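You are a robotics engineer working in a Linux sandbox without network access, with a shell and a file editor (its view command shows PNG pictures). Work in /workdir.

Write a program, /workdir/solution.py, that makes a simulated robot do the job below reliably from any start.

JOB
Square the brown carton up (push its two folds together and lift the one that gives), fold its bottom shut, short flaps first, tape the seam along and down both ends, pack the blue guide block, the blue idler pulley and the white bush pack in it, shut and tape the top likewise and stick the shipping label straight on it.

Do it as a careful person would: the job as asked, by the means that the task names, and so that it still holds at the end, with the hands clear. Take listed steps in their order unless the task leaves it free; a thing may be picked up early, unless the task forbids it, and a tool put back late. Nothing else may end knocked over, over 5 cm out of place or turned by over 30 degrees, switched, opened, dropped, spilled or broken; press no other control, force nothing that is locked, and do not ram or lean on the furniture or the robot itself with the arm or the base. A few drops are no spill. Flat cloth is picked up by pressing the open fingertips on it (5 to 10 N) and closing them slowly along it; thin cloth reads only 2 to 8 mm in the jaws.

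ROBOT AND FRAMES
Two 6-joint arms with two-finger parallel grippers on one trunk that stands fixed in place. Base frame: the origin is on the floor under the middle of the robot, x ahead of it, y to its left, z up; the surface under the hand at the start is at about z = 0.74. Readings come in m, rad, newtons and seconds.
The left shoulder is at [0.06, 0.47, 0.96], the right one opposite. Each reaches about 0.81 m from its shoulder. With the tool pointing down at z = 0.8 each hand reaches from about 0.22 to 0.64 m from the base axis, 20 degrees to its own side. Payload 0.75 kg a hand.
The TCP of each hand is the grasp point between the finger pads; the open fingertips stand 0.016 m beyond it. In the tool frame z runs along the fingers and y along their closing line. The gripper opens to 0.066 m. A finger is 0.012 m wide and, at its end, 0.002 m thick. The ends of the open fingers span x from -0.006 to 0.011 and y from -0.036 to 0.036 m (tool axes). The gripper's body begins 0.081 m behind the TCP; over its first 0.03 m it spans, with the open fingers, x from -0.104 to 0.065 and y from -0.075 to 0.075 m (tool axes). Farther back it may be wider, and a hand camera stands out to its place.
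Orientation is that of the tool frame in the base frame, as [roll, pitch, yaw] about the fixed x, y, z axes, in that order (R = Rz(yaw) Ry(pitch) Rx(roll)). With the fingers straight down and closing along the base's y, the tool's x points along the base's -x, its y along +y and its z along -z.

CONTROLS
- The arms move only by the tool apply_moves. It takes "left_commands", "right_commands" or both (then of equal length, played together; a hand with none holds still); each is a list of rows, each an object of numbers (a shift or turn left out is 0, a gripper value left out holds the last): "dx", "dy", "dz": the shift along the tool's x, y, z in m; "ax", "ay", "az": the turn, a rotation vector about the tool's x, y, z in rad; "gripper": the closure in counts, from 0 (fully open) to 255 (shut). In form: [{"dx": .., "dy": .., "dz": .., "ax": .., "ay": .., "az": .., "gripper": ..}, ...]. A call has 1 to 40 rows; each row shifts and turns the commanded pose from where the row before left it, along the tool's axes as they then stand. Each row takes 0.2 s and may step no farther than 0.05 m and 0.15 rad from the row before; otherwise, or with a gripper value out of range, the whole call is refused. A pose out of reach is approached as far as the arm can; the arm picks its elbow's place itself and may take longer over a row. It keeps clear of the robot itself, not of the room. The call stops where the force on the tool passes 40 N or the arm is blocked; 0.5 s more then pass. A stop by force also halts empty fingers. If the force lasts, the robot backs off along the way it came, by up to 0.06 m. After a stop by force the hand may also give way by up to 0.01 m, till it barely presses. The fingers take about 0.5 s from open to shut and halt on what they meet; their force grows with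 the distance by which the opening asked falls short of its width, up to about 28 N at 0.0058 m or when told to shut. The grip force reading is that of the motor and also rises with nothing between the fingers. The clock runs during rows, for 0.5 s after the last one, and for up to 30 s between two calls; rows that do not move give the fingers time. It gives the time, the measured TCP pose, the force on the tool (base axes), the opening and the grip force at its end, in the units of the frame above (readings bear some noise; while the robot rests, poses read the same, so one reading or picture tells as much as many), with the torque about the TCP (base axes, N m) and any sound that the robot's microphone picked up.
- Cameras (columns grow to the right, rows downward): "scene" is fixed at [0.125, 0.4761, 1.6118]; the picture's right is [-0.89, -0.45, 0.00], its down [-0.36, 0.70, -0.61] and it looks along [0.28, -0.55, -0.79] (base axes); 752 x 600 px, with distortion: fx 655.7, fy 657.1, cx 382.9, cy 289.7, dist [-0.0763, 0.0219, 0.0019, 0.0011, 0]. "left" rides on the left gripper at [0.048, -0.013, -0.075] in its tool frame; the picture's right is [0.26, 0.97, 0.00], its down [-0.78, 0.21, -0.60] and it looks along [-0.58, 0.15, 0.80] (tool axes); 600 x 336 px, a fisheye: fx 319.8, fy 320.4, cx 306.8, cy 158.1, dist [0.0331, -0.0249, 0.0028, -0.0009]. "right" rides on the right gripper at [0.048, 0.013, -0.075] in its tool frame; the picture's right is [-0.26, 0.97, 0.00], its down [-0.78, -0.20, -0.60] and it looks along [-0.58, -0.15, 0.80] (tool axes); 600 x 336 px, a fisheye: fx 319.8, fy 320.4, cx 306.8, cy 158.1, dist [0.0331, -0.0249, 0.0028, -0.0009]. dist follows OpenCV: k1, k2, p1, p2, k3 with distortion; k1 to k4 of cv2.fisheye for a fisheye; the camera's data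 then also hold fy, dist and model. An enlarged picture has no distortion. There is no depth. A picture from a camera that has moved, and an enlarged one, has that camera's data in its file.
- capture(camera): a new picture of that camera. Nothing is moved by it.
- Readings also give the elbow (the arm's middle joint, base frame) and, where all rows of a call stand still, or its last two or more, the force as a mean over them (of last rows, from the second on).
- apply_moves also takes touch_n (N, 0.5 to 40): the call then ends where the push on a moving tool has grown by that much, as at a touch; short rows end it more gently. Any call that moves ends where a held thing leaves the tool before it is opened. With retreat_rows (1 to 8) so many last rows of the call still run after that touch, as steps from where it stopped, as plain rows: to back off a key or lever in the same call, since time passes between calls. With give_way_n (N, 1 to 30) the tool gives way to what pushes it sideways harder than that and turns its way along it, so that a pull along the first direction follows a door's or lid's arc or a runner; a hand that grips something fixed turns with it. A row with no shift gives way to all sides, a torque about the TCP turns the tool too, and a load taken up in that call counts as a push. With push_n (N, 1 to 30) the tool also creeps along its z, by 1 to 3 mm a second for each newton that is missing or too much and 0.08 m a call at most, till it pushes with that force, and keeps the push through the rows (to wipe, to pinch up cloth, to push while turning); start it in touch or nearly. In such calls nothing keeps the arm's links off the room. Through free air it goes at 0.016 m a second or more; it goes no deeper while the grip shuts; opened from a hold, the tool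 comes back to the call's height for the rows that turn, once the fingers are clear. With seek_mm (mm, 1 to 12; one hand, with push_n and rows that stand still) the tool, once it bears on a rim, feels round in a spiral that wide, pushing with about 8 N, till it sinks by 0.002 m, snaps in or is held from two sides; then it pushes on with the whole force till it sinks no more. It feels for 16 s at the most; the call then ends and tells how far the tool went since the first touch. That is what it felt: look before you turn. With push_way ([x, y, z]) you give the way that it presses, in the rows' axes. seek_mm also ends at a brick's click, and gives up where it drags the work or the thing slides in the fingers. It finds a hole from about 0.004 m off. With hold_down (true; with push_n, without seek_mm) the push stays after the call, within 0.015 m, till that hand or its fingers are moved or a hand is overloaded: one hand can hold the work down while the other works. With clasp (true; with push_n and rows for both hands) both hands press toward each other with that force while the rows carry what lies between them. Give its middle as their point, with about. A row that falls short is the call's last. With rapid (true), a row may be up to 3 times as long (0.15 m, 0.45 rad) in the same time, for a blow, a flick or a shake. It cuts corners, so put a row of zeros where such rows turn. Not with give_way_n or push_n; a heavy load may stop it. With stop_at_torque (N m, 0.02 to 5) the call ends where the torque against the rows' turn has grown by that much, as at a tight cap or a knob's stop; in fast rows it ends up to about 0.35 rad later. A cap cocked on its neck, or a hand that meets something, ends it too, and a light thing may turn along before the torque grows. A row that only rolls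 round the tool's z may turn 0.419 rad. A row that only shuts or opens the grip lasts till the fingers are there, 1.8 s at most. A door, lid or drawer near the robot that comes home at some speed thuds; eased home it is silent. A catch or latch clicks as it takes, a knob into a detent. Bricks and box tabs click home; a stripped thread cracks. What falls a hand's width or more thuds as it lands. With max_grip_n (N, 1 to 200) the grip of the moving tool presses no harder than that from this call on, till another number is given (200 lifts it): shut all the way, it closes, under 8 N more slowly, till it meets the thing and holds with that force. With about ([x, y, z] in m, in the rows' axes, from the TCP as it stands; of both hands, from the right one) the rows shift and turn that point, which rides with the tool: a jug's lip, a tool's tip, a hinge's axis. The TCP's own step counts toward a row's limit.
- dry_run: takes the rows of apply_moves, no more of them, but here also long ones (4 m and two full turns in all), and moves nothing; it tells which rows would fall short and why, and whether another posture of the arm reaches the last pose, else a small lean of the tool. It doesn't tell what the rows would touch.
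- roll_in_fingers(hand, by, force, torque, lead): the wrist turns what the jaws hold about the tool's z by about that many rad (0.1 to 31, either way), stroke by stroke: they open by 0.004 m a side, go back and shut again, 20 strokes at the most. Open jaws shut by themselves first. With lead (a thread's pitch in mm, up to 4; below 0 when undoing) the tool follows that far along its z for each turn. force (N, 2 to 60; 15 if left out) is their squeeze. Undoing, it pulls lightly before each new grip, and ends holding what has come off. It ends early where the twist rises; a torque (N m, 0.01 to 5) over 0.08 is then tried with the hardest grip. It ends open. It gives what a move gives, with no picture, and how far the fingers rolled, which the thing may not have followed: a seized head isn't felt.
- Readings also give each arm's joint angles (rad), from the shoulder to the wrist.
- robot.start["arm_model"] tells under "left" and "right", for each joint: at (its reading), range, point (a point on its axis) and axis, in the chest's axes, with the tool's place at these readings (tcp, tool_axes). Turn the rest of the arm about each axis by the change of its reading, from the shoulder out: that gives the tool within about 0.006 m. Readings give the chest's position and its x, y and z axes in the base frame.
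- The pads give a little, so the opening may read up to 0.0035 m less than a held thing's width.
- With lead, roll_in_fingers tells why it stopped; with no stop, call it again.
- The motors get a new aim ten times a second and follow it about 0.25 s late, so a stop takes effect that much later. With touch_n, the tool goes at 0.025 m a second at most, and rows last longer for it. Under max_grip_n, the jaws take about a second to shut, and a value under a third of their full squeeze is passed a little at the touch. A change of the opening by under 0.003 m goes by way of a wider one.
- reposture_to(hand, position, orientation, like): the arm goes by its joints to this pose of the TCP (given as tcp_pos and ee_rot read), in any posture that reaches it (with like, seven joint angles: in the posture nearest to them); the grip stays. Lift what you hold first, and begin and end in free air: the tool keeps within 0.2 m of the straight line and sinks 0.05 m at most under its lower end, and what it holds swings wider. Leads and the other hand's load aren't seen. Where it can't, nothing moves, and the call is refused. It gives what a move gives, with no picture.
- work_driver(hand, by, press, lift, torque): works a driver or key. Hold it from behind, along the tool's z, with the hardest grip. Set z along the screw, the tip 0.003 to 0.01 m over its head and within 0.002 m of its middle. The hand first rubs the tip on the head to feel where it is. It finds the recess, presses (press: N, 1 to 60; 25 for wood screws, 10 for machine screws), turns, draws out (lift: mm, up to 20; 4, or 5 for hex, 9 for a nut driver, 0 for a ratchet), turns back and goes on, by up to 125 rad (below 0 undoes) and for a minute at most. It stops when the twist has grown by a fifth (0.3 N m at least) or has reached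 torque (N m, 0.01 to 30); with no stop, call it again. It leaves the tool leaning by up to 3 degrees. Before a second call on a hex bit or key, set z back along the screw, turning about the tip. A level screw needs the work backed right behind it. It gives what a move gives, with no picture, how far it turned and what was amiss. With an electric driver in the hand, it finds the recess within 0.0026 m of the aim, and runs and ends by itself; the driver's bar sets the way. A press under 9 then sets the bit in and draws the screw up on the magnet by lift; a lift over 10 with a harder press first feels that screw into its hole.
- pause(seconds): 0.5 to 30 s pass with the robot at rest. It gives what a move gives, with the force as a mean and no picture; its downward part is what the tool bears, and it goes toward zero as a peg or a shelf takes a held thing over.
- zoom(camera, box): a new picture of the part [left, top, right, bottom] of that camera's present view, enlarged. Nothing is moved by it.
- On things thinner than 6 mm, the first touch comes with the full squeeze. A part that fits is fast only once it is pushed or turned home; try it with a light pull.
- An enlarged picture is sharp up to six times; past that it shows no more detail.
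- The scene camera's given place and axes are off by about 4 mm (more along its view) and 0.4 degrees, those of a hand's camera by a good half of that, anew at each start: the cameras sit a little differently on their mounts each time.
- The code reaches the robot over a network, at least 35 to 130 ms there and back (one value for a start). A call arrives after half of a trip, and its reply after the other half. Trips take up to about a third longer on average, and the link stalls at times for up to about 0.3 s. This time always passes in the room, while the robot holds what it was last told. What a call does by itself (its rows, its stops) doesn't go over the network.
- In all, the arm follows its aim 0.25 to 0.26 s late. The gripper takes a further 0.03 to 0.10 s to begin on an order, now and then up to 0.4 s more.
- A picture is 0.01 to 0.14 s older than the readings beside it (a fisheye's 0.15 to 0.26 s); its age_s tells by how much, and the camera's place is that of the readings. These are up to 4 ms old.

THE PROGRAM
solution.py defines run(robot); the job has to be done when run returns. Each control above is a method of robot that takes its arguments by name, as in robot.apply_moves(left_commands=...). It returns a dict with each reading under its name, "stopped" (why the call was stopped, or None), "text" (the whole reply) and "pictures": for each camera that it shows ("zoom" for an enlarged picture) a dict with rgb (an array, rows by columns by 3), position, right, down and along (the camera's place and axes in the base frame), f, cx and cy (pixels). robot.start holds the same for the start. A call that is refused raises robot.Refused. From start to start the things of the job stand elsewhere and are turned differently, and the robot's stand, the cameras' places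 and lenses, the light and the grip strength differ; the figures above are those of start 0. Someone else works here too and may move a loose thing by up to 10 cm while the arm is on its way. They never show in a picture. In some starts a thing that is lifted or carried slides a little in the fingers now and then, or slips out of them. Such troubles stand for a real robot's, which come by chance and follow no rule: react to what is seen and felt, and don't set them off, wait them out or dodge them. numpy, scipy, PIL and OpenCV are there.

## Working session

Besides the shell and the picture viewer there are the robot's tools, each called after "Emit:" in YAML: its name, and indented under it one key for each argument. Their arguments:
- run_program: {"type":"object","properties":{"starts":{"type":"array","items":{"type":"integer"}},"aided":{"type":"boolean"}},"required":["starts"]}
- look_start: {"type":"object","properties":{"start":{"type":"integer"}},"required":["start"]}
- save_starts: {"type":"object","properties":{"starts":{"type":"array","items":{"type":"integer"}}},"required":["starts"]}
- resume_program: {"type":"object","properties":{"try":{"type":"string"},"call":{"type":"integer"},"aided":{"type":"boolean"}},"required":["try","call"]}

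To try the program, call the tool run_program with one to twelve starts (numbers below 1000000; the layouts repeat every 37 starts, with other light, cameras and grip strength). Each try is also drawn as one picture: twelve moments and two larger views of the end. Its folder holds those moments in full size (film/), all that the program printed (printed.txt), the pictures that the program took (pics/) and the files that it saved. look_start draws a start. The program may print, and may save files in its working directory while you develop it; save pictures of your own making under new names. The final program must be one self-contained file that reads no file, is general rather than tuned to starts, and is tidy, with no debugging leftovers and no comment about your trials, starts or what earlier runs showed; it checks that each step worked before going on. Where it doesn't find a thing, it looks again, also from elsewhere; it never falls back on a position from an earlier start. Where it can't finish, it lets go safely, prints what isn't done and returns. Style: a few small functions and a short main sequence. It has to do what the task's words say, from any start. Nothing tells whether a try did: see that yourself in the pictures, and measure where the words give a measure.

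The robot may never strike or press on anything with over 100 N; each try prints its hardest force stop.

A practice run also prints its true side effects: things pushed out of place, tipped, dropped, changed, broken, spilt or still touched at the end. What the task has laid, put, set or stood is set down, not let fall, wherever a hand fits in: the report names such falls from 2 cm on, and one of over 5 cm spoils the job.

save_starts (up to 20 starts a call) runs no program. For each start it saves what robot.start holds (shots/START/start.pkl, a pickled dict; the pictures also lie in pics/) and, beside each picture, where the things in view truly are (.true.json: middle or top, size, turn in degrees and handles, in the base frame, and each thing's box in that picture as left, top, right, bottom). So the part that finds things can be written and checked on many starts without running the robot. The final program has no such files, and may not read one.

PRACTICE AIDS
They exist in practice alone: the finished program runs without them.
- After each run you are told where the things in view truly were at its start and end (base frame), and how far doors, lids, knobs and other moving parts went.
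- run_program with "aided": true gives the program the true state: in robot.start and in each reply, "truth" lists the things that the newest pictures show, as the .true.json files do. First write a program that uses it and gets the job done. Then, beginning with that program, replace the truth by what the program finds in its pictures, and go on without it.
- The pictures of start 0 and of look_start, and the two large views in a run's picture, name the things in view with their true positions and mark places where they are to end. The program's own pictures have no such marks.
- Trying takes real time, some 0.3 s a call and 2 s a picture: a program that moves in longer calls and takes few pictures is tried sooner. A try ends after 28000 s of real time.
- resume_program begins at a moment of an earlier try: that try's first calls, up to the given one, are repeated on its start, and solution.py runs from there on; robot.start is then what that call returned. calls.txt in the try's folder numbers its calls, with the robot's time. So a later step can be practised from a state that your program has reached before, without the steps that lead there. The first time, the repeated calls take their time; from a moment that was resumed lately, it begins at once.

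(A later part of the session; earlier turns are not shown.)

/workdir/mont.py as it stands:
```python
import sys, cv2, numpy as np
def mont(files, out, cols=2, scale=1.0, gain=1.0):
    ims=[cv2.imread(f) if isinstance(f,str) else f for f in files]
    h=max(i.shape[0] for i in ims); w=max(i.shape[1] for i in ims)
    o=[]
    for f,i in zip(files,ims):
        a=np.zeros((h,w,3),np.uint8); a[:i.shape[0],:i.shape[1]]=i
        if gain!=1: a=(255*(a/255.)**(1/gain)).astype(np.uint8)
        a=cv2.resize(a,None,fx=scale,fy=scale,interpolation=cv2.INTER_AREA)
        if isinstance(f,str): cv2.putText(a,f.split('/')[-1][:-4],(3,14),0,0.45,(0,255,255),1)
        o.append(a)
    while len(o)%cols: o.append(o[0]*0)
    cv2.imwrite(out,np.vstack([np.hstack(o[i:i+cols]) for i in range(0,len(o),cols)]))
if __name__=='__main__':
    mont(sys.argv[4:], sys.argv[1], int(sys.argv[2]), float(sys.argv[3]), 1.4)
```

```bash
cd /workdir && ls runs/144_start219 && cat runs/144_start219/printed.txt | head -40 && sed -n 1,120p src/f_erect.py
```

```text
calls.txt
film
film.png
pics
printed.txt
solution.py
Could not square the carton up: the flat carton cannot be lined up.
Could not square the carton up: the flat carton cannot be lined up.
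Could not square the carton up: the flat carton cannot be lined up.
Not done: square the carton up, stand it on end, fold the short bottom flaps, fold the long bottom flaps, tape the bottom, turn the carton over, pack the guide block, pack the idler pulley, pack the bush pack, fold the short top flaps, fold the long top flaps, tape the top, stick the label on, put the tape gun back.
# ------------------------------------------------------------------ squaring the carton up

LINED_UP = Place(0.37, -0.235, 0)


def sliding(arm, start, goal, spot):
    """Waypoints that press steep fingertips on a spot of the flat carton and take it to the goal; or None."""
    places = [start.towards(goal, min(1, 1.6 * share))._replace(yaw=start.towards(goal, share).yaw)
              for share in np.linspace(0, 1, 9)]
    tips = [place.at(*spot, 0.011 - 0.002 * arm.side) for place in places]
    tips.append(tips[-1] + 0.012 * unit(tips[-1] - tips[0]))
    for dip, swing in itertools.product((75, 85, 65, 55), (0, 25)):
        way = [Pose(tip, arm.radial(tip, dip, swing), SHUT, -8 * Z, speed=SLOW) for tip in tips]
        way = [way[0].slack(0.06 * Z), way[0].slack(0.02 * Z), way[0].but(push=-3 * Z, speed=CREEP), *way, way[-1].slack(0.06 * Z)]
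        if arm.reaches(*way):
            return way
    return None


def slide_flat(bench, start, goal):
    """Slide the flat carton under both hands, or under the right one alone where the left does not reach."""
    spots = [vec(0.11 * cos(angle), 0.17 * sin(angle)) for angle in vec(95, 115, 75, 135, 55) - start.towards(goal, 0.5).yaw]
    plans = [{arm: sliding(arm, start, goal, share * spot) for arm, share in zip(bench.arms, (1, -0.5))} for spot in spots]
    for plan in *plans, {bench.right: sliding(bench.right, start, goal, (0, 0))}:
        if all(plan.values()):
            bench.travel(plan, TABLE + 0.18)
            bench.move({arm: way[1:3] for arm, way in plan.items()})
            for arm in plan:
                arm.aim = plan[arm][3]
                bench.bear(arm, -Z)
            return bench.move({arm: way[3:] for arm, way in plan.items()})
    raise Failed("the flat carton is out of reach")


def line_up(bench):
    """Bring the flat carton square in front of the robot, with both folds in reach."""
    for _ in range(7):
        place = find_flat(bench, 0.25)
        if place.is_near(LINED_UP, 0.018, 6):
            return place
        slide_flat(bench, place, LINED_UP)
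        bench.places[FLAT.name] = LINED_UP
    raise Failed("the flat carton cannot be lined up")


def on_fold(place, angle, ahead=0, down=0, speed=SLOW):
    """The right hand with its upper fingertip in the fold, when the carton is opened by this angle."""
    axes = place.axes @ turn(X, np.interp(angle, (60, 135), (40, -5))) @ pointing(0, 90)
    fold = place.at(0, -SLOT - 2 * HALF_WIDTH * cos(angle), CARD + 2 * HALF_WIDTH * sin(angle))
    return Pose(fold - 0.0075 * axes[:, 1], axes, 0.011, place.axes @ (0, ahead, -down), speed=speed)


def at_fold(place, ahead=0, speed=SLOW):
    """The left hand with its fingertips on the table against the left fold."""
    axes = place.axes @ turn(X, -41) @ pointing(180, 90)
    return Pose(place.at(0, FOLD + 0.002, 0.001), axes, SHUT, place.axes @ (0, -ahead, -2), speed=speed)


def raise_fold(bench, place, ease):
    """Push the folds together, the right hand eased off the table, and lift its fold till the walls stand; say whether it gave."""
    left, right = bench.arms
    ends = {left: at_fold(place, 15, CREEP), right: on_fold(place, 2, 15, 2, CREEP).but(ease * Z)}
    ways = {}
    for arm, end in ends.items():
        beside = end.but(place.axes @ (0, min(0, 0.022 * arm.side), 0), push=-2 * Z)
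        ways[arm] = [overhead(arm, beside, 0.1), beside.slack(0.02 * Z, speed=FAST), beside, end.but(push=-2 * Z), end]
    bench.travel({left: ways[left], right: [*ways[right], on_fold(place, 90), on_fold(place, 136)]}, TABLE + 0.15)
    gave = bench.move(ways) and abs(norm(left.pose.tip - right.pose.tip) - 2 * FOLD - 0.005) < 0.013
    for stages in ((14, 13, 1), (25, 8, 2), (37, 6, 2), (50, 5, 2)), ((63, 5, 3), (76, 4, 5), (90, 3, 8)):
        plan = {left: [at_fold(place, ahead) for _, ahead, _ in stages], right: [on_fold(place, *stage) for stage in stages]}
        gave = gave and bench.move(plan) and norm(left.pose.tip - right.pose.tip) < 2 * FOLD - 0.01
    if not gave:
        bench.move({arm: way[1::-1] for arm, way in ways.items()})
    return gave


def bend_beyond_square(bench, place):
    """Slide the carton clear of the label and fold it over so far that it springs back square."""
    left, right, eased, place = *bench.arms, on_fold(place, 90, 3, 4), place.shifted(0, -0.05)
    bench.move({left: [left.aim.slack(0.02 * Z), at_fold(place, 4).but(0.02 * Z)],
                right: [eased, on_fold(place, 90, 2, 4), on_fold(place, 92, 3, 14)]})
    bench.bear(right, -Z)
    bench.move({left: [left.aim.slack(place.axes @ away, speed=FAST) for away in ((0, 0.05, 0.03), (0, 0.2, 0.15))]})
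    bench.move({right: [on_fold(place, *stage) for stage in ((102, 1, 11), (114, 0, 8), (126, 0, 6), (134, 0, 5))]})
    bench.wait(5)
    bench.move({right: [*(on_fold(place, angle) for angle in (124, 112, 100)), on_fold(place, 90).but(0.06 * Z)]})
    bench.places[FLAT.name] = place


def find_tube(bench):
    """Where the lying carton is, and by what angle it is open."""
    def sighting(angle):
        seen, merit = locate(scene, lying_tube(angle), place, 0.15, 20)
        return merit + sum(locate(view, lying_tube(angle), seen, 0, 0)[1] for view in closer if view), seen, angle

    place = bench.places[FLAT.name]
    bench.stand_clear(place.to_world(lying_tube(90).corners))
    scene, closer = bench.look(), [bench.look_closely(bench.left, place.at(0, HALF_WIDTH, HALF_WIDTH), 0.22, back=0.33)]
    _, bench.places[FLAT.name], angle = max(map(sighting, (2, 20, 40, 60, 75, 83, 90, 97, 105)))
    return bench.places[FLAT.name], angle


def square_up(bench):
    for ease in 0, 0.0015, 0.003, -0.0015:
        place = line_up(bench).shifted(0, 0.01)
        if raise_fold(bench, place, ease):
            bend_beyond_square(bench, place)
        place, angle = find_tube(bench)
        if angle > 70:
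            return
        if angle > 10:
            slide_flat(bench, place, LINED_UP)
    raise Failed("the carton does not open")


# ------------------------------------------------------------------ carrying the carton

STATION = Place(0.387, -0.16, 39)
```

View /workdir/runs/144_start219/film.png

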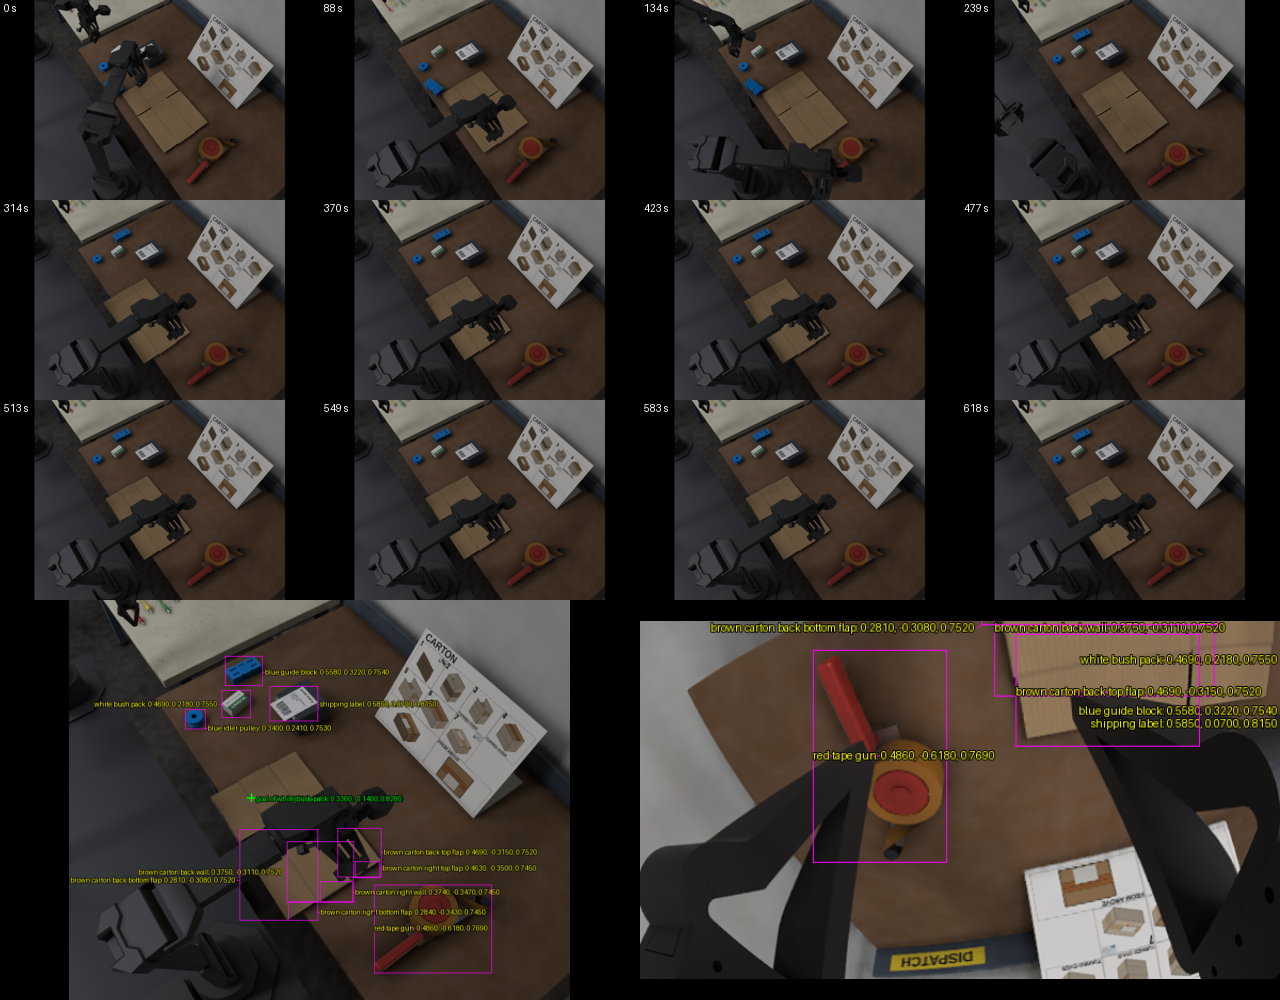

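```bash
cd /workdir && cat src/c_bench.py && ls runs/144_start219/pics | head -80 && tail -40 runs/144_start219/calls.txt
```

```text
# ------------------------------------------------------------------ the bench

HIGH, PARKED = 1.0, 1.05
MIDDLE = Place(0.45, -0.15, 0)
WHOLE_TABLE = cuboid((0.32, 0.6), (-0.55, -0.33, -0.1, 0.1, 0.3), [TABLE])


def folded(arm, waist):
    return Pose(vec(*arm.shoulder[:2], PARKED) + 0.27 * turn(Z, waist) @ X, pointing(waist, 90), OPEN)


def is_folded(arm, waist):
    return norm(folded(arm, waist).tip - arm.aim.tip) < 0.015


def sight_clearance(arm, joints, eye, points):
    """How far the arm stays from the lines of sight to the points."""
    bones = arm.skeleton(joints)[0]
    body = np.linspace(bones[:-1], bones[1:], 6).reshape(-1, 1, 3)
    return norm(body - np.linspace(eye, points, 30).reshape(-1, 3)).min()


def eye_pose(arm, eye, target, roll):
    """The pose in which the hand's camera is at the eye and sees the target between the open fingers."""
    sight = unit(target - eye)
    axes = turn(sight, roll) @ frame(sight, target - arm.shoulder + Z) @ frame(vec(-0.72, 0.19 * arm.side, 0.66), -X).T
    return Pose(eye - axes @ (0.048, -0.013 * arm.side, -0.091), axes, OPEN)


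class Bench(Rig):
    """The robot with its cameras, and where things were last seen."""

    def __init__(self, robot):
        super().__init__(robot)
        scene = robot.start["pictures"]["scene"]
        self.tints = {camera: table_tint(scene) for camera in ("scene", "left", "right")}
        self.scene_eye, self.scene_error = np.array(scene["position"]), np.zeros(6)
        self.places, self.carton = {}, FLAT
        self.table_front, self.table_left = -np.inf, np.inf
        self.gun_home = self.load = None
        self.troubled = False

    @property
    def headroom(self):
        """The height at which the fingertips pass over everything on the table."""
        return TABLE + max(0.14, self.carton.size[2] + 0.045)

    def look(self, arm=None):
        """A view from the arm's camera, or else from the scene camera."""
        name = arm.name if arm else "scene"
        self.wait(0.6)
        picture = self.call("capture", camera=name)["pictures"][name]
        return View(picture, self.tints[name], self.table_left, arm).correct(self.scene_error)

    def fold_up(self, *arms):
        """Take the arms up and out of each other's way."""
        self.travel({arm: [folded(arm, 0)] for arm in arms if not is_folded(arm, np.degrees(arm.joints[0]))}, PARKED)

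    def stand_clear(self, points):
        """Fold both arms up where they hide none of the points from the scene camera."""
        def merit(arm, waist):
            joints = arm.posture_for([folded(arm, waist)])
            room = sight_clearance(arm, joints, self.scene_eye, points)
            return min(room, 0.09) - 0.003 * abs(joints[0] - arm.joints[0])

        waists = {arm: max(arm.side * vec(-105, -20, 0, 10, 40), key=lambda waist: merit(arm, waist)) for arm in self.arms}
        self.travel({arm: [folded(arm, waist)] for arm, waist in waists.items() if not is_folded(arm, waist)}, PARKED)

    def look_closely(self, arm, target, height, rolls=(0, 40, -40, 90, -90), aside=0, back=0.05):
        """A view of the target from the arm's camera, or None where the arm cannot bring it there."""
        home = turn(Z, bearing(arm.shoulder - target)) @ X
        for nearer, roll in itertools.product(np.arange(0, 0.5, 0.04), rolls):
            pose = eye_pose(arm, target + back * turn(Z, aside) @ home + nearer * home + height * Z, target, roll)
            joints = arm.posture_for([pose])
            if joints is not None and 0.25 < abs(joints[4]) < 1.9 and pose.tip[0] < 0.58 and pose.tip[1] > -0.62:
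                self.travel({arm: [pose]}, HIGH)
                return self.look(arm)
        return None

    def glance(self, arm, target, height):
        """A close look after which the arm is out of the way again."""
        view = self.look_closely(arm, target, height)
        self.fold_up(arm)
        return view

    def views_of(self, points):
        """The scene with the arms out of it, then the table spot by spot from their cameras."""
        self.stand_clear(points)
        yield self.look()
        middle = points.mean(axis=0)
        for target in middle, *sorted(WHOLE_TABLE, key=lambda spot: norm(spot - middle)):
            yield self.glance(min(self.arms, key=lambda arm: norm(arm.shoulder - target)), target, 0.38)

    def find(self, shapes, reach, swing):
        """Which of its shapes a thing has now and where it is, sought around where it was."""
        name, place = shapes[0].name, self.places[shapes[0].name]
        for view in self.views_of(place.to_world(shapes[0].corners)):
            if view and name != FLAT.name:
                view.blank(shapes[0].colour, self.places[FLAT.name].to_world(self.carton.corners))
            sighting = identify(view, shapes, (place, reach, swing), (place, reach / 5, swing / 5))
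            if sighting:
                self.places[name] = sighting[1]
                return sighting
        raise Failed(f"the {name} is not to be seen")


# ------------------------------------------------------------------ calibration

def flat_outline():
    """Points on the edges of the flat carton's upper layer, and the outward normals there."""
    short, long, crease = FLAT_SIDE - CARD, FLAT_SIDE, WALL / 2
    end, near, far = FOLD - CARD, SLOT + 0.0045, SLOT - 0.0045
    edges = [((0, FOLD), (crease, FOLD), Y), ((crease, end), (short, end), Y), ((short, end), (short, near), X),
             ((short, near), (crease, near), -Y), ((crease, far), (long, far), Y), ((long, far), (long, -end), X),
             ((long, -end), (crease, -end), -Y), ((crease, -FOLD), (0, -FOLD), -Y)]
    half = np.array([((x, y, np.interp(y, (SLOT, FOLD), (0.013, 0.0075))) + 0.0012 * normal, normal)
                     for a, b, normal in edges for x, y in np.linspace(a, b, int(norm(vec(*a) - b) / 0.008))[1:-1]])
    return np.concatenate([half, half * (-1, 1, 1)]).swapaxes(0, 1)


OUTLINE, OUTWARD = flat_outline()
VIEWPOINTS = [(0.34, -130, 0, 0), (0.29, -75, -40, 0.2), (0.4, -25, 40, 0),
              (0.29, 25, 0, 0.3), (0.38, 75, 40, 0.2), (0.31, 130, -20, 0)]
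JOINT_SPREAD = vec(0.02, 0.017, 0.016, 0.055, 0.017, 0.03)
CAMERA_SPREAD = vec(0.004, 0.004, 0.007, 0.007, 0.007, 0.007)
ERROR_SPREAD = np.r_[np.tile(np.r_[JOINT_SPREAD, 0.55 * CAMERA_SPREAD], 2), CAMERA_SPREAD, 0.1, 0.1, 20]


def edge_rays(view, place, reach):
    """Which outline points show as edges near where the place puts them, and the camera's rays to them."""
    points, normals = place.to_world(OUTLINE), OUTWARD @ place.axes.T
    probes = points + np.linspace(-reach, reach, 60)[:, None, None] * normals

    def beyond(colour, distance):
        return view.sample(colour, probes + distance * normals)

    if reach > 0.015:
        drop = sum(beyond("card", -distance) - beyond("card", distance) for distance in (0.002, 0.005, 0.008)) - 4
    else:
        drop = np.exp(beyond("light", -0.002)) - np.exp(beyond("light", 0.002)) - 0.15
        drop *= (beyond("card", -0.005) > -0.3) & (np.sum(unit(view.position - points) * normals, axis=1) < 0.35)
    edges = probes[drop.argmax(axis=0), np.arange(len(points))]
    good = (drop.max(axis=0) > 0) & (view.sample("shown", edges + 0.006 * normals) > 0.9)
    return good, (edges[good] - view.position) @ view.axes


def fit_errors(bench, views, place):
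    """Find the joint and camera errors that make all views agree on the flat carton; say whether they do."""
    def adopt(scaled):
        errors = scaled * ERROR_SPREAD
        for arm, own in zip(bench.arms, errors[:24].reshape(2, 12)):
            arm.joint_error, arm.camera_error = own[:6], own[6:]
        bench.scene_error = errors[24:30]
        for view in views:
            view.correct(bench.scene_error)
        return Place(*(errors[30:] + place))

    def misses(scaled):
        now, lengths = adopt(scaled), []
        for view, (good, rays) in zip(views, sightings):
            hits = now.to_local(view.along_rays(view.position + rays @ view.axes.T, TABLE + OUTLINE[good, 2]))
            lengths.append(np.sum((hits - OUTLINE[good]) * OUTWARD[good], axis=1))
        return np.concatenate(lengths)

    def cost(scaled):
        miss = misses(scaled)
        return np.r_[miss / np.sqrt(1 + np.abs(miss) / (0.2 * reach)) / 0.002, scaled]

    scaled = np.zeros(len(ERROR_SPREAD))
    for reach in 0.03, 0.02, 0.01, 0.005:
        seen = adopt(scaled)
        sightings = [edge_rays(view, locate(view, FLAT, seen, 0.09, 12)[0] if reach > 0.025 else seen, reach) for view in views]
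        scaled = least_squares(cost, scaled, ftol=1e-4).x
    bench.places[FLAT.name] = adopt(scaled)
    return np.percentile(np.abs(misses(scaled)), 75) < 0.0016 and np.percentile([good.mean() for good, _ in sightings], 25) > 0.25


def find_flat(bench, reach):
    """The flat carton, with its y towards the fold that is nearer to the slots in its upper side."""
    (_, place), view = bench.find([FLAT], reach, 90), bench.look()
    slots = vec(*(cuboid((-0.12, -0.1, -0.08, 0.08, 0.1, 0.12), [y], [0.012]) for y in np.arange(0.02, 0.05, 0.001)))
    bench.places[FLAT.name] = min(place, place._replace(yaw=wrap(place.yaw + 180)),
                                  key=lambda turned: view.sample("light", turned.to_world(slots)).mean(axis=1).min())
    return bench.places[FLAT.name]


def match_tints(bench, arm, views, scene):
    """Take the table's tint in a hand's camera from the spots where the scene camera sees it bare."""
    grid = level_grid(MIDDLE.at(), 50, 0.01)
    bare = grid[cv2.blur(scene.sample("table", grid), (7, 7)) > 0.7]
    warm, yellow = (np.concatenate([view.sample(tone, bare) for view in views]) for tone in ("warm", "yellow"))
    in_view = warm != 0
    plain = in_view & (np.abs(warm - np.percentile(warm[in_view], 80)) < 0.25)
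    bench.tints[arm.name] += vec(np.median(warm[plain]), np.median(yellow[plain]))
    for view in views:
        view.maps = colour_maps(view.picture, bench.tints[arm.name])


def calibrate(bench):
    """Learn where the hands and cameras truly are by looking at the flat carton from many sides."""
    bench.places[FLAT.name] = MIDDLE
    for twist in 0, 25, -25:
        place, views = find_flat(bench, 0.4), [bench.look()]
        for arm in bench.arms:
            own = list(filter(None, [bench.look_closely(arm, place.at(), height, roll + twist + vec(0, 20, -20), aside, back)
                                     for height, roll, aside, back in VIEWPOINTS]))
            match_tints(bench, arm, own, views[0])
            views += own
            bench.fold_up(arm)
        if find_flat(bench, 0.2).is_near(place, 0.005, 2) and fit_errors(bench, views, place):
            for arm in bench.arms:
                arm.aim_here()
            return
    raise Failed("the cameras do not agree on the flat carton")
000_left.json
000_left.png
000_right.json
000_right.png
000_scene.json
000_scene.png
004_scene.json
004_scene.png
006_scene.json
006_scene.png
008_scene.json
008_scene.png
012_left.json
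012_left.png
016_left.json
016_left.png
019_left.json
019_left.png
023_left.json
023_left.png
027_left.json
027_left.png
030_left.json
030_left.png
037_right.json
037_right.png
041_right.json
041_right.png
045_right.json
045_right.png
049_right.json
049_right.png
053_right.json
053_right.png
057_right.json
057_right.png
063_scene.json
063_scene.png
065_scene.json
065_scene.png
067_scene.json
067_scene.png
070_left.json
070_left.png
074_scene.json
074_scene.png
076_scene.json
076_scene.png
078_scene.json
078_scene.png
080_scene.json
080_scene.png
084_right.json
084_right.png
087_scene.json
087_scene.png
090_left.json
090_left.png
104_scene.json
104_scene.png
106_scene.json
106_scene.png
108_scene.json
108_scene.png
110_scene.json
110_scene.png
113_left.json
113_left.png
125_scene.json
125_scene.png
127_scene.json
127_scene.png
129_scene.json
129_scene.png
132_right.json
132_right.png
135_right.json
135_right.png
146_right.json
146_right.png
275 536.9 s apply_moves
276 537.7 s apply_moves
277 541.4 s apply_moves
278 545.7 s apply_moves
279 546.9 s pause
280 547.0 s capture
281 548.5 s pause
282 548.7 s capture
283 553.1 s apply_moves
284 555.0 s apply_moves
285 555.8 s apply_moves
286 559.5 s apply_moves
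287 563.8 s apply_moves
288 565.0 s pause
289 565.2 s capture
290 566.6 s pause
291 566.8 s capture
292 571.2 s apply_moves
293 573.0 s apply_moves
294 573.9 s apply_moves
295 577.5 s apply_moves
296 581.8 s apply_moves
297 583.1 s pause
298 583.2 s capture
299 584.7 s pause
300 584.9 s capture
301 589.4 s apply_moves
302 591.2 s apply_moves
303 592.1 s apply_moves
304 595.8 s apply_moves
305 600.1 s apply_moves
306 601.3 s pause
307 601.4 s capture
308 603.0 s pause
309 603.1 s capture
310 607.1 s apply_moves
311 609.0 s apply_moves
312 609.8 s apply_moves
313 613.5 s apply_moves
314 617.8 s apply_moves
```

```bash
cd /workdir && cat src/b_vision.py && cat build.py hook.py | head -200
```

```text
# ------------------------------------------------------------------ the things

HALF_LENGTH, HALF_WIDTH, WALL, FLAP, CARD = 0.12, 0.085, 0.101, 0.085, 0.0035
FOLD, FLAT_SIDE, SLOT = HALF_LENGTH + HALF_WIDTH, WALL / 2 + FLAP, HALF_LENGTH - HALF_WIDTH
LABEL_HEIGHT = 0.075
ROLLER = vec(0.11, -0.061, 0.029)


class Thing(NamedTuple):
    """Something to look for: its colour, its convex parts, and the merit and share of marking that prove it."""
    name: str
    colour: str
    solids: list
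    proof: float = 0.6
    marking: float = 0
    roll: float = 0

    @property
    def corners(self):
        return np.vstack(self.solids)

    @property
    def size(self):
        return np.ptp(self.corners, axis=0)

    def tipped(self, roll, pitch=0):
        """The thing as it rests on another of its sides."""
        solids = [(solid - self.size * Z / 2) @ (turn(Y, pitch) @ turn(X, roll)).T for solid in self.solids]
        lowest = np.vstack(solids)[:, 2].min()
        return self._replace(solids=[solid - lowest * Z for solid in solids], roll=roll)


BLOCK = Thing("guide block", "blue", [cuboid((-0.052, 0.052), (-0.026, 0.026), (0, 0.028))])
PULLEY = Thing("idler pulley", "blue", [cylinder(0, 0, 0.027, (0, 0.026))])
PACK = Thing("bush pack", "pale", [cuboid((-0.035, 0.035), (-0.0225, 0.0225), (0, 0.03))])
GOODS = BLOCK, PULLEY, PACK
LABEL = Thing("label", "white", [cuboid((-0.057, 0.057), (-0.038, 0.038), [LABEL_HEIGHT])])
FLAT = Thing("carton", "card", [cuboid((-FLAT_SIDE, FLAT_SIDE), (-0.203, 0.203), (0.002, 0.011))], 0.4)
ROLL = cylinder(0, 0, 0.054, (0.005, 0.053))
GUN = Thing("tape gun", "gun", [ROLL, cuboid((-0.188, -0.06), (-0.038, -0.016), (0.014, 0.044))], 0.45, 0.1)
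UNDER_PLATE = GUN._replace(solids=[ROLL[ROLL[:, 1] > 0.01], np.minimum(GUN.solids[1], (-0.083, 1, 1))])
SHAPES = {BLOCK.name: [BLOCK, BLOCK.tipped(90)],
          PULLEY.name: [PULLEY, PULLEY.tipped(90)],
          PACK.name: [PACK, PACK.tipped(90), PACK.tipped(90, 90)],
          GUN.name: [GUN, UNDER_PLATE.tipped(180), GUN.tipped(90, -6), GUN.tipped(-90, -21)]}


def lying_tube(angle):
    """The carton opened by an angle, in the frame in which it lay flat."""
    lower = cuboid((-FLAT_SIDE, FLAT_SIDE), (-SLOT, FOLD), [0.002])
    return Thing("carton", "card", [np.vstack([lower, lower + 2 * HALF_WIDTH * vec(0, -cos(angle), sin(angle))])], 0.4)


def standing_box(top, short, far, near):
    """The carton on end, with its upper short flaps and each long one folded in by these angles."""
    def side(xs, ys, inwards, angle):
        hinge = cuboid(xs, ys, [top])
        return cuboid(xs, ys, (0, top)), np.vstack([hinge, hinge + FLAP * (sin(angle) * inwards + cos(angle) * Z)])

    width, length = (vec(-1, 1) * (half + 0.7 * CARD) for half in (HALF_WIDTH, HALF_LENGTH))
    bottom = [cuboid(width, length, [0])] if top < WALL + FLAP else []
    return Thing("carton", "card", [*side(width, length[1:], -Y, short), *side(width, length[:1], Y, short),
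                                    *side(width[1:], length, -X, far), *side(width[:1], length, X, near), *bottom], 0.4)


# ------------------------------------------------------------------ vision

def tones(picture):
    """Brightness, warmth and yellowness; shade changes only the first."""
    red, green, blue = np.log(cv2.GaussianBlur(picture["rgb"].astype(np.float32), (0, 0), 1) + 4).transpose(2, 0, 1)
    return green, red - blue, 2 * green - red - blue


def table_tint(picture):
    """Warmth and yellowness of the table top as this camera renders them."""
    light, warm, yellow = tones(picture)
    plain = (np.abs(yellow - np.median(yellow)) < 0.15) & (light > 3.3)
    brown = plain & (warm > np.percentile(warm[plain], 93) - 0.2)
    return vec(np.median(warm[brown]), np.percentile(yellow[brown], 33))


def colour_maps(picture, tint):
    """For each colour 1 where it shows, more at a marking, -1 where it does not and 0 where the robot may hide it."""
    light, warm, yellow = tones(picture)
    warm, yellow = warm - tint[0], yellow - tint[1]
    brown = np.abs(warm) < 0.22
    light = light - np.median(light[brown & (np.abs(yellow) < 0.04)])
    grey = (np.abs(warm + 0.62) < 0.36) & (np.abs(yellow) < 0.25)
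    hidden = cv2.morphologyEx(grey.astype(np.uint8), cv2.MORPH_OPEN, np.ones((7, 7))) > 0
    green = (yellow > 0.35) & (np.abs(warm + 0.8) < 0.4)
    tape, red = (yellow > 0.2) & (warm > np.maximum(0.25, yellow - 0.05)), (yellow < -0.4) & (warm > 0.1)
    white = cv2.morphologyEx((grey & (light > 0.6)).astype(np.uint8), cv2.MORPH_CLOSE, np.ones((5, 5))) > 0
    elsewhere = np.where(hidden, 0.0, -1.0)
    return {"light": light,
            "warm": warm,
            "yellow": yellow,
            "shown": 1.0 - hidden,
            "table": 1.0 * (brown & (np.abs(yellow) < 0.06) & (light < 0.35)),
            "card": np.where((warm > -0.22) & ~tape, np.clip(yellow / 0.045 - 1, -1, 1), 0),
            "blue": np.where(warm < -1.2, 1, elsewhere),
            "pale": np.where(green, 3, np.where(grey & (light > -0.3), 1, elsewhere)),
            "white": np.where(white, 1.0, -1.0),
            "tape": cv2.morphologyEx(1.0 * tape, cv2.MORPH_CLOSE, np.ones((11, 11))),
            "gun": np.where(red, 2, np.where(tape, 1, elsewhere))}


class View:
    """A picture, and where its camera truly was."""

    def __init__(self, picture, tint, table_left, arm=None):
        self.picture, self.table_left, self.arm, self.maps = picture, table_left, arm, colour_maps(picture, tint)
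        self.mount = np.array(picture["position"]), np.column_stack([picture[k] for k in ("right", "down", "along")])
        if arm:
            self.read_joints = arm.read_joints
            self.mount = (arm.read_axes.T @ (self.mount[0] - arm.read_tcp) - TIP_BEYOND_TCP * Z,
                          arm.read_axes.T @ self.mount[1])

    def correct(self, scene_error):
        (position, axes), error = self.mount, self.arm.camera_error if self.arm else scene_error
        self.position, self.axes = position + axes @ error[:3], axes @ rotation(error[3:])
        if self.arm:
            tool = self.arm.forward(self.read_joints + self.arm.joint_error)
            self.position, self.axes = tool.to_world(self.position), tool.axes @ self.axes
        return self

    def project(self, points):
        lens, k = self.picture, self.picture["dist"]
        x, y, z = np.moveaxis((points - self.position) @ self.axes, -1, 0)
        if lens.get("model") == "fisheye":
            off = np.hypot(x, y) + 1e-9
            angle = np.arctan2(off, z)
            gain = angle * np.polyval([*k[::-1], 1], np.minimum(angle, 1.4) ** 2) / off
            u, v = x * gain, y * gain
        else:
            x, y = x / z, y / z
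            square = x * x + y * y
            gain = 1 + k[0] * square + k[1] * square ** 2 + 2 * (k[2] * y + k[3] * x)
            u, v = x * gain + k[3] * square, y * gain + k[2] * square
        return np.array([v * lens["fy"] + lens["cy"], u * lens["f"] + lens["cx"]])

    def sample(self, colour, points):
        return map_coordinates(self.maps[colour], self.project(points), order=1, output=np.float32)

    def blank(self, colour, solid):
        """Take no notice of a colour where the solid stands."""
        cv2.fillConvexPoly(self.maps[colour], cv2.convexHull(self.project(solid)[::-1].T.astype(np.int32)), 0)

    def along_rays(self, points, height):
        """Where the lines of sight through the points are at this height."""
        rays = points - self.position
        return self.position + rays * ((height - self.position[2]) / rays[..., 2])[..., None]


def level_grid(centre, half, cell):
    steps = np.arange(-half, half + 1) * cell
    return centre + np.stack([*np.meshgrid(steps, steps), np.zeros((steps.size, steps.size))], axis=-1)


def silhouette(view, thing, place, centre, half, cell):
    """The cells of a level grid that the thing covers in the view, and a rim around them."""
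    inside = np.zeros((2 * half + 1, 2 * half + 1), np.float32)
    for solid in thing.solids:
        cells = (view.along_rays(place.to_world(solid), centre[2]) - centre)[:, :2] / cell + half
        cv2.fillConvexPoly(inside, cv2.convexHull(np.round(cells * 16).astype(np.int32)), 1, shift=4)
    width = half // 10 * 2 + 1
    return inside, cv2.dilate(inside, cv2.getStructuringElement(cv2.MORPH_ELLIPSE, (width, width))) - inside


def match(view, thing, place, reach, yaws, half):
    """Slide and turn the thing's silhouette over the view; give the best place, its merit and the cell size."""
    centre = place.at(z=thing.corners[:, 2].mean())
    turned = np.vstack([place._replace(yaw=yaw).to_world(thing.corners) for yaw in yaws])
    cell = 1.15 * np.abs(view.along_rays(turned, centre[2]) - centre).max() / half
    slack = int(reach / cell) + 1
    grid = level_grid(centre, half + slack, cell)
    patch = view.sample(thing.colour, grid) * (grid[..., 1] < view.table_left + 0.03)
    results, rim_weight = [], 3 if reach > 0.1 and not thing.marking else 1
    for yaw in yaws:
        inside, rim = silhouette(view, thing, place._replace(yaw=yaw), centre, half, cell)
        _, score, _, (column, row) = cv2.minMaxLoc(cv2.matchTemplate(patch, inside - rim_weight * rim, cv2.TM_CCORR))
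        window = patch[row:row + len(inside), column:column + len(inside)]
        plain = np.clip(3 * cv2.blur(np.minimum(window, 1), (7, 7)), -1, 1)
        merit = np.average(plain, weights=inside) - np.average(plain > 0.6, weights=rim)
        merit *= np.average(window > 1, weights=inside) >= thing.marking
        results.append((score, merit, Place(place.x + (column - slack) * cell, place.y + (row - slack) * cell, yaw)))
    _, merit, place = max(results)
    return place, merit, cell


def locate(view, thing, place, reach, swing):
    """Find the thing within a reach and a swing of a place. Merit 1 is a whole, clean outline."""
    for half, step, next_swing in (20, 10, swing), (30, 6, 8), (60, 2, 2.5), (120, 0.5, 0):
        yaws = place.yaw + step * np.arange(-(swing // step), swing // step + 1)
        place, merit, cell = match(view, thing, place, reach, yaws, half)
        reach, swing = 4 * cell, min(swing, next_swing)
    return place._replace(yaw=wrap(place.yaw)), merit


def identify(view, shapes, *searches):
    """The shape that fits the view best and its place, or None. A search is a place, a reach and a swing."""
    sightings = [(shape, *locate(view, shape, *search)) for shape in shapes for search in searches if view]
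    proven = [(shape, seen, merit) for shape, seen, merit in sightings if merit > shape.proof]
    return max(proven, key=lambda sighting: sighting[2])[:2] if proven else None
"""build.py final | lib | [run_dir step] [stop=step] [x=func]: writes sol.py and solution.py (x: function of extra.py run at the end)"""
import sys,glob
src='\n\n'.join(open(f).read() for f in sorted(glob.glob('/workdir/src/*.py')))
open('/workdir/sol.py','w').write(src)
a=[x for x in sys.argv[1:] if '=' not in x]; o=dict(x.split('=') for x in sys.argv[1:] if '=' in x)
if a==['lib']: sys.exit()
if a!=['final']:
    if a:
        o['step']=a[-1]; o['resume']=[]
        for d in a[:-1]:
            for f in sorted(glob.glob(f'/workdir/runs/{d}/state/{a[-1]}@*.pkl') or glob.glob(f'/workdir/runs/{d}_*/state/{a[-1]}@*.pkl')):
                o['resume'].append(f); print('try',f.split('/')[-3],'call',int(f.split('@')[1][:-4]))
    src=f"import sys; sys.path.insert(0,'/workdir')\nimport hook\nhook.OPT={o!r}\nrun=hook.run\n"
open('/workdir/solution.py','w').write(src)
import sys,os,pickle,time,traceback,shutil
import sol
from sol import *
np.set_printoptions(precision=3,suppress=True,linewidth=220)
OPT={}
class S: th=2; C=None; stale=''; n=0; T={}; fresh=set(); clock=0; log=None; b=None
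def log(*a): print(*a,file=S.log,flush=True)
def say(*a): print(*a); log(*a)
def mm(v): return ','.join('%.0f'%(1000*x) for x in v)
def who():
    f=sys._getframe(2); o=[]
    while f and len(o)<2:
        if f.f_code.co_name not in ('call','mv','send','play','move','travel','perform','look','run','<lambda>','call_','t_','play_','move_','<module>','_run_code','_run_module_as_main','_run_module_code','run_path'): o.append(f.f_code.co_name)
        f=f.f_back
    return '<'.join(o)
def tplaces(T):
    o={}
    for th,k,dy,off in ((BLOCK,'blue guide block',90,0),(PULLEY,'blue idler pulley',0,0),(PACK,'white bush pack',0,0),(LABEL,'shipping label',90,0),(FLAT,'brown carton',90,(0,-.085)),(GUN,'red tape gun',0,0)):
        if k not in T: continue
        t=T[k]; p=Place(*t['centre'][:2],t['yaw']+dy)
        if off: p=Place(*p.at(*off)[:2],p.yaw)
        if th is GUN: p=Place(*Place(*t['handles'][0][:2],p.yaw).at(.124,.027)[:2],p.yaw)
        o[th.name]=p
    return o
def cpose(T,fresh=None):
    """true middle of the walls, axes (bottom->top, toward left wall, front->back) and wall angle"""
    fresh=fresh or S.fresh or set(T); th=S.th
    for n,f in (('left wall',0),('right wall',0),('back wall',180)):
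        if n in fresh: th=S.th=abs(f-T[n]['now'])
    u=vec(0,-cos(th),sin(th)); n=vec(0,sin(th),cos(th))*.00175; A=[];B=[]
    for w,c,h in (('front',-.085*u-.00175*Z,.0505),('back',.085*u+.00175*Z,.0505),('left',.12*Y+n,.047),('right',-.12*Y-n,.047)):
        for k,key,p in (('brown carton' if w=='front' else w+' wall','centre',c),(w+' top flap','pivot',c+h*X),(w+' bottom flap','pivot',c-h*X)):
            if k in fresh: A.append(p); B.append(T[k][key])
    A=np.array(A);B=np.array(B)
    if len(A)>2 and np.linalg.svd(A-A.mean(0))[1][1]>.01:
        R=Rotation.align_vectors(B-B.mean(0),A-A.mean(0))[0].as_matrix(); S.C=(B.mean(0)-R@A.mean(0),R); S.stale=''
    else: S.stale='?'
    return S.C
def truth():
    T=S.T; o=''
    if T and cpose(T):
        c,R=S.C; o+=f"C{S.stale} {mm(c)} y{wrap(bearing(R[:,1])-90):.0f} up{np.degrees(np.arctan2(R[2,0],R[2,2])):.0f} p{np.degrees(np.arcsin(R[2,1])):.0f} w{S.th:.0f}"
    for n in sorted(S.fresh):
        if abs(T[n].get('now',0))>=1 and 'wall' not in n: o+=' %s%d'%(''.join(w[0] for w in n.split()[:2]),T[n]['now'])
    return o
_call,_play,_locate=Rig.call,Rig.play,sol.locate
def call_(s,control,**k):
    if control=='reposture_to': log('    FLIP',k['hand'],who())
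    r=_call(s,control,**k); S.n+=1; S.clock=r.get('clock',S.clock)
    if 'truth' in r:
        S.fresh={t['name'].replace('brown carton ','') for t in r['truth']}
        for t in r['truth']: S.T[t['name'].replace('brown carton ','')]=t
    known=('left_','right_','chest','clock','truth','pictures','text','stopped','left joints allow','right joints allow','taken','stops so')
    ex={a:b for a,b in r.items() if not a.startswith(known) and 'times;' not in a}
    if ex or r['stopped']: (log if list(ex)==['heard'] and not r['stopped'] else say)('  ! call',S.n,who(),(r['stopped'] or '').split('; the')[0].replace(' (the readings are from after the stop)',''),ex)
    if control=='apply_moves' and 'scene' in r.get('pictures',{}): cv2.imwrite(f'my/m{S.n:03d}.jpg',r['pictures']['scene']['rgb'][:,:,::-1])
    if control=='capture':
        c=k['camera']; p=r['pictures'][c]; cv2.imwrite(f'my/{S.n:03d}_{c}.png',p['rgb'][:,:,::-1])
        pickle.dump({'cam':{k:v for k,v in p.items() if k!='rgb'},'T':S.T,'fresh':S.fresh,'b':s,'who':who()},open(f'my/{S.n:03d}_{c}.pkl','wb')); log(f'[{S.n}] pic {c}',who())
    return r
def play_(s,orders):
    ok=_play(s,orders); o=f'[{S.n}] {S.clock:.0f}s {who()}'
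    for a in s.arms:
        if a in orders or a.aim.push.any(): o+=f' | {a.name[0]} {mm(a.pose.tip)} e {mm(a.pose.tip-a.aim.tip)} f {mm(a.force/1000)} o{a.gap*1000:.0f}'
    g=S.T.get('red tape gun')
    if 'red tape gun' in S.fresh and 60<g['tilt']<120 and cpose(S.T):
        c,R=S.C; P=Place(c[0],c[1],wrap(bearing(R[:,1])-90,180)); h=P.to_local(vec(*g['handles'][0])); d=P.to_local(vec(*g['centre']))-h
        sl=np.degrees(np.arctan2(-d[2],-d[1]))+10.2; r=h+turn(X,sl)@vec(0,-.234,-.034); r[0]=h[0]+2.4*d[0]
        n=P.axes.T@s.right.pose.axes@GUN_GRIP.axes.T@X
        o+=f" ROLLER {mm(r-Z*(c[2]-TABLE+.0525))} sl{sl:.0f} hand{np.degrees(np.arctan2(-n[2],-n[1])):.0f} F {mm(P.axes.T@s.right.force/1000)} t{g['tilt']}"
    else:
      for a in s.arms:
        for k in ('red tape gun','blue guide block','blue idler pulley','white bush pack','shipping label'):
            if k in S.fresh and a.gap<.06 and norm(a.pose.tip-S.T[k]['centre'])<.1: o+=f" <{k.split()[-1]} "+' '.join(mm((x-a.pose.tip)@a.pose.axes) for x in [S.T[k]['centre']]+S.T[k].get('handles',[]))+f" t{S.T[k]['tilt']}>"
    log(o,'||',truth()); return ok
def locate_(view,thing,place,reach,swing):
    p,m=_locate(view,thing,place,reach,swing); t=tplaces(S.T).get(thing.name)
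    if 'carton' in thing.name and S.T and cpose(S.T):
        c,R=S.C; t=Place(c[0],c[1],bearing(R[:,1])-90)
        if thing.corners[:,0].max()>.13: t=Place(*t.at(0,-.085*(1-cos(S.th)))[:2],t.yaw)
    if 'fit_errors' not in who(): m>.28 and log(f'    see {thing.name}{thing.corners[:,2].max()*1000:.0f}/{thing.roll} {mm(p[:2])} y{p.yaw:.1f} m{m:.2f}',f'ERR {mm(vec(*p[:2])-t[:2])} y{wrap(p.yaw-t.yaw,180):.1f}' if t else '')
    return p,m
_fit=sol.fit_errors
def fit_(b,views,place):
    r=_fit(b,views,place); p=b.places['carton']; S.fit=' '.join(str(int(100*edge_rays(v,p,.005)[0].mean())) for v in views); log('    FIT',len(views),r,S.fit,[mm(a.joint_error) for a in b.arms],[mm(a.camera_error) for a in b.arms],mm(b.scene_error)); return r
sol.fit_errors=fit_
Rig.__getstate__=lambda s:{k:v for k,v in s.__dict__.items() if k!='robot'}
_move=Rig.move
def move_(s,plan):
    if not any(w in who() for w in OPT.get('fine','-').split(',')): return _move(s,plan)
    for i in range(max(map(len,plan.values()))):
        ok=_move(s,{a:[p[min(i,len(p)-1)]] for a,p in plan.items()})
        if 'snap' in OPT:
            for c in OPT['snap'].split(','): peek(s,s.places['carton'].at(.03,.02,.11) if c=='zbox' else getattr(s,c[1:]).pose.to_world(.03*Z)) if c[0]=='z' else s.call('capture',camera=c)
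        if not ok: break
    return ok
def peek(b,point,half=70):
    if not hasattr(S,'v'): S.v=b.look()
    r,c=S.v.project(point); r,c=int(np.clip(r,half,599-half)),int(np.clip(c,half,751-half))
    p=b.call('zoom',camera='scene',box=[c-half,r-half,c+half,r+half])['pictures']['zoom']
    cv2.imwrite(f'my/{S.n:03d}_zoom.png',cv2.resize(p['rgb'][:,:,::-1],(400,400),interpolation=cv2.INTER_AREA))
def run(robot):
    Rig.move=move_
    Rig.call,Rig.play,sol.locate=call_,play_,locate_
    os.makedirs('my',exist_ok=True); os.makedirs('state',exist_ok=True); S.log=open('log.txt','w'); shutil.copy('/workdir/sol.py','sol.txt')
    steps=getattr(sol,'STEPS',[]); first=0
    if 'resume' in OPT:
        c=[pickle.load(open(f,'rb')) for f in OPT['resume']]
        b,S.n,S.T=min(c,key=lambda x:sum(norm(a.read_tcp-robot.start[a.name+'_tcp_pos']) for a in x[0].arms)); b.robot=robot; first=int(OPT.get('as',OPT['step'])); b.__dict__.setdefault('load',None); b.__dict__.setdefault('carton',standing_box(BOTTOM_UP,*LONG_IN) if first>4 else FLAT); upgrade(b)
    else:
        b=Bench(robot)
        for t in robot.start.get('truth',[]): S.T[t['name'].replace('brown carton ','')]=t
    S.b=b; b.__dict__.setdefault('troubled',False)
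    if 'inject' in OPT:
        seen=set(); _t=Rig.travel
        def t_(s,plan,over):
            w=who(); k=(w,i)
            if k not in seen and (w.startswith('run_tape') and s.right in plan or w=='carry<turn_over' or w.startswith('stow') and i==11):
                seen.add(k); raise Failed('injected')
            return _t(s,plan,over)
        Rig.travel=t_
    if 'reread' in OPT:
        for a in b.arms: a.read(robot.start); a.sent_gap=OPEN; a.forget_aim()
    def keep(i):
        if i!=first: b.wait(.5)
        pickle.dump((b,S.n,S.T),open(f'state/{i}@{S.n}.pkl','wb'))
    try:
        for i in range(first,int(OPT.get('stop',len(steps)))+1):
            keep(i)
            if i==int(OPT.get('stop',len(steps))): break
            log('=====',i,steps[i][0])
            try: steps[i][1](b,*steps[i][2:])
            except Failed as e:
                say(f'RETRY step {i} call {S.n}:',e); log('   ','<'.join(f'{f.name}:{f.lineno}' for f in traceback.extract_tb(e.__traceback__)[1:])); b.troubled=True; let_go(b); steps[i][1](b,*steps[i][2:])
        if 'x' in OPT:
            import extra; getattr(extra,OPT['x'])(b)
        say(f'DONE {S.clock:.0f}s call {S.n}',truth())
    except Failed as e: say(f'FAILED step {i} call {S.n} {S.clock:.0f}s:',e,truth()); log(traceback.format_exc())
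    except Exception: say(traceback.format_exc()[-900:])
def upgrade(b):
    for a in b.arms:
        if not hasattr(a,'sent'): a.sent=Pose(a.sent_tcp,a.sent_axes); a.arrivals=0
        if len(a.camera_error)==3: a.camera_error=np.r_[a.camera_error@np.array([[.26*a.side,.97,0],[-.78,.21*a.side,-.6],[-.58,.15*a.side,.8]]).T,0,0,0]
    return b
def view(f):
    d=pickle.load(open(f[:-3]+'pkl','rb')); b=upgrade(d['b']); n=f.split('_')[-1][:-4]
    v=View(dict(d['cam'],rgb=cv2.imread(f[:-3]+'png')[:,:,::-1]),b.tints[n],b.table_left or 9,getattr(b,n,None)).correct(b.scene_error); v.d=d; return v
_ot=Arm.legs_to
def ot_(a,poses,over):
    try: return _ot(a,poses,over)
    except Failed:
        for p in poses: log('   ',mm(p.tip),'STAND' if p.meets_stand() else '',*['%.2f %s'%(a.margin(q),q.round(1)) for q in a.postures(p)])
        raise
Arm.legs_to=ot_
```

```bash
cd /workdir && ls runs/144_start219/pics/*.png | sed -n 20,90p | xargs -n1 basename | tr '\n' ' ' && cd runs/144_start219/pics && python3 /workdir/mont.py /workdir/tmp/a.png 3 0.6 $(ls *_scene.png | awk -F_ '$1>150' | sed -n '1p;3p;5p;7p;9p;11p;13p;15p;21p')
```

```text
065_scene.png 067_scene.png 070_left.png 074_scene.png 076_scene.png 078_scene.png 080_scene.png 084_right.png 087_scene.png 090_left.png 104_scene.png 106_scene.png 108_scene.png 110_scene.png 113_left.png 125_scene.png 127_scene.png 129_scene.png 132_right.png 135_right.png 146_right.png 150_scene.png 152_scene.png 161_scene.png 163_scene.png 171_scene.png 173_scene.png 181_scene.png 183_scene.png 191_scene.png 193_scene.png 200_scene.png 202_scene.png 209_scene.png 211_scene.png 218_scene.png 220_scene.png 227_scene.png 229_scene.png 236_scene.png 238_scene.png 245_scene.png 247_scene.png 254_scene.png 256_scene.png 263_scene.png 265_scene.png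 272_scene.png 274_scene.png 281_scene.png 283_scene.png 290_scene.png 292_scene.png 299_scene.png 301_scene.png 308_scene.png 310_scene.png 317_scene.png 319_scene.png 326_scene.png 328_scene.png 335_scene.png 337_scene.png 
```

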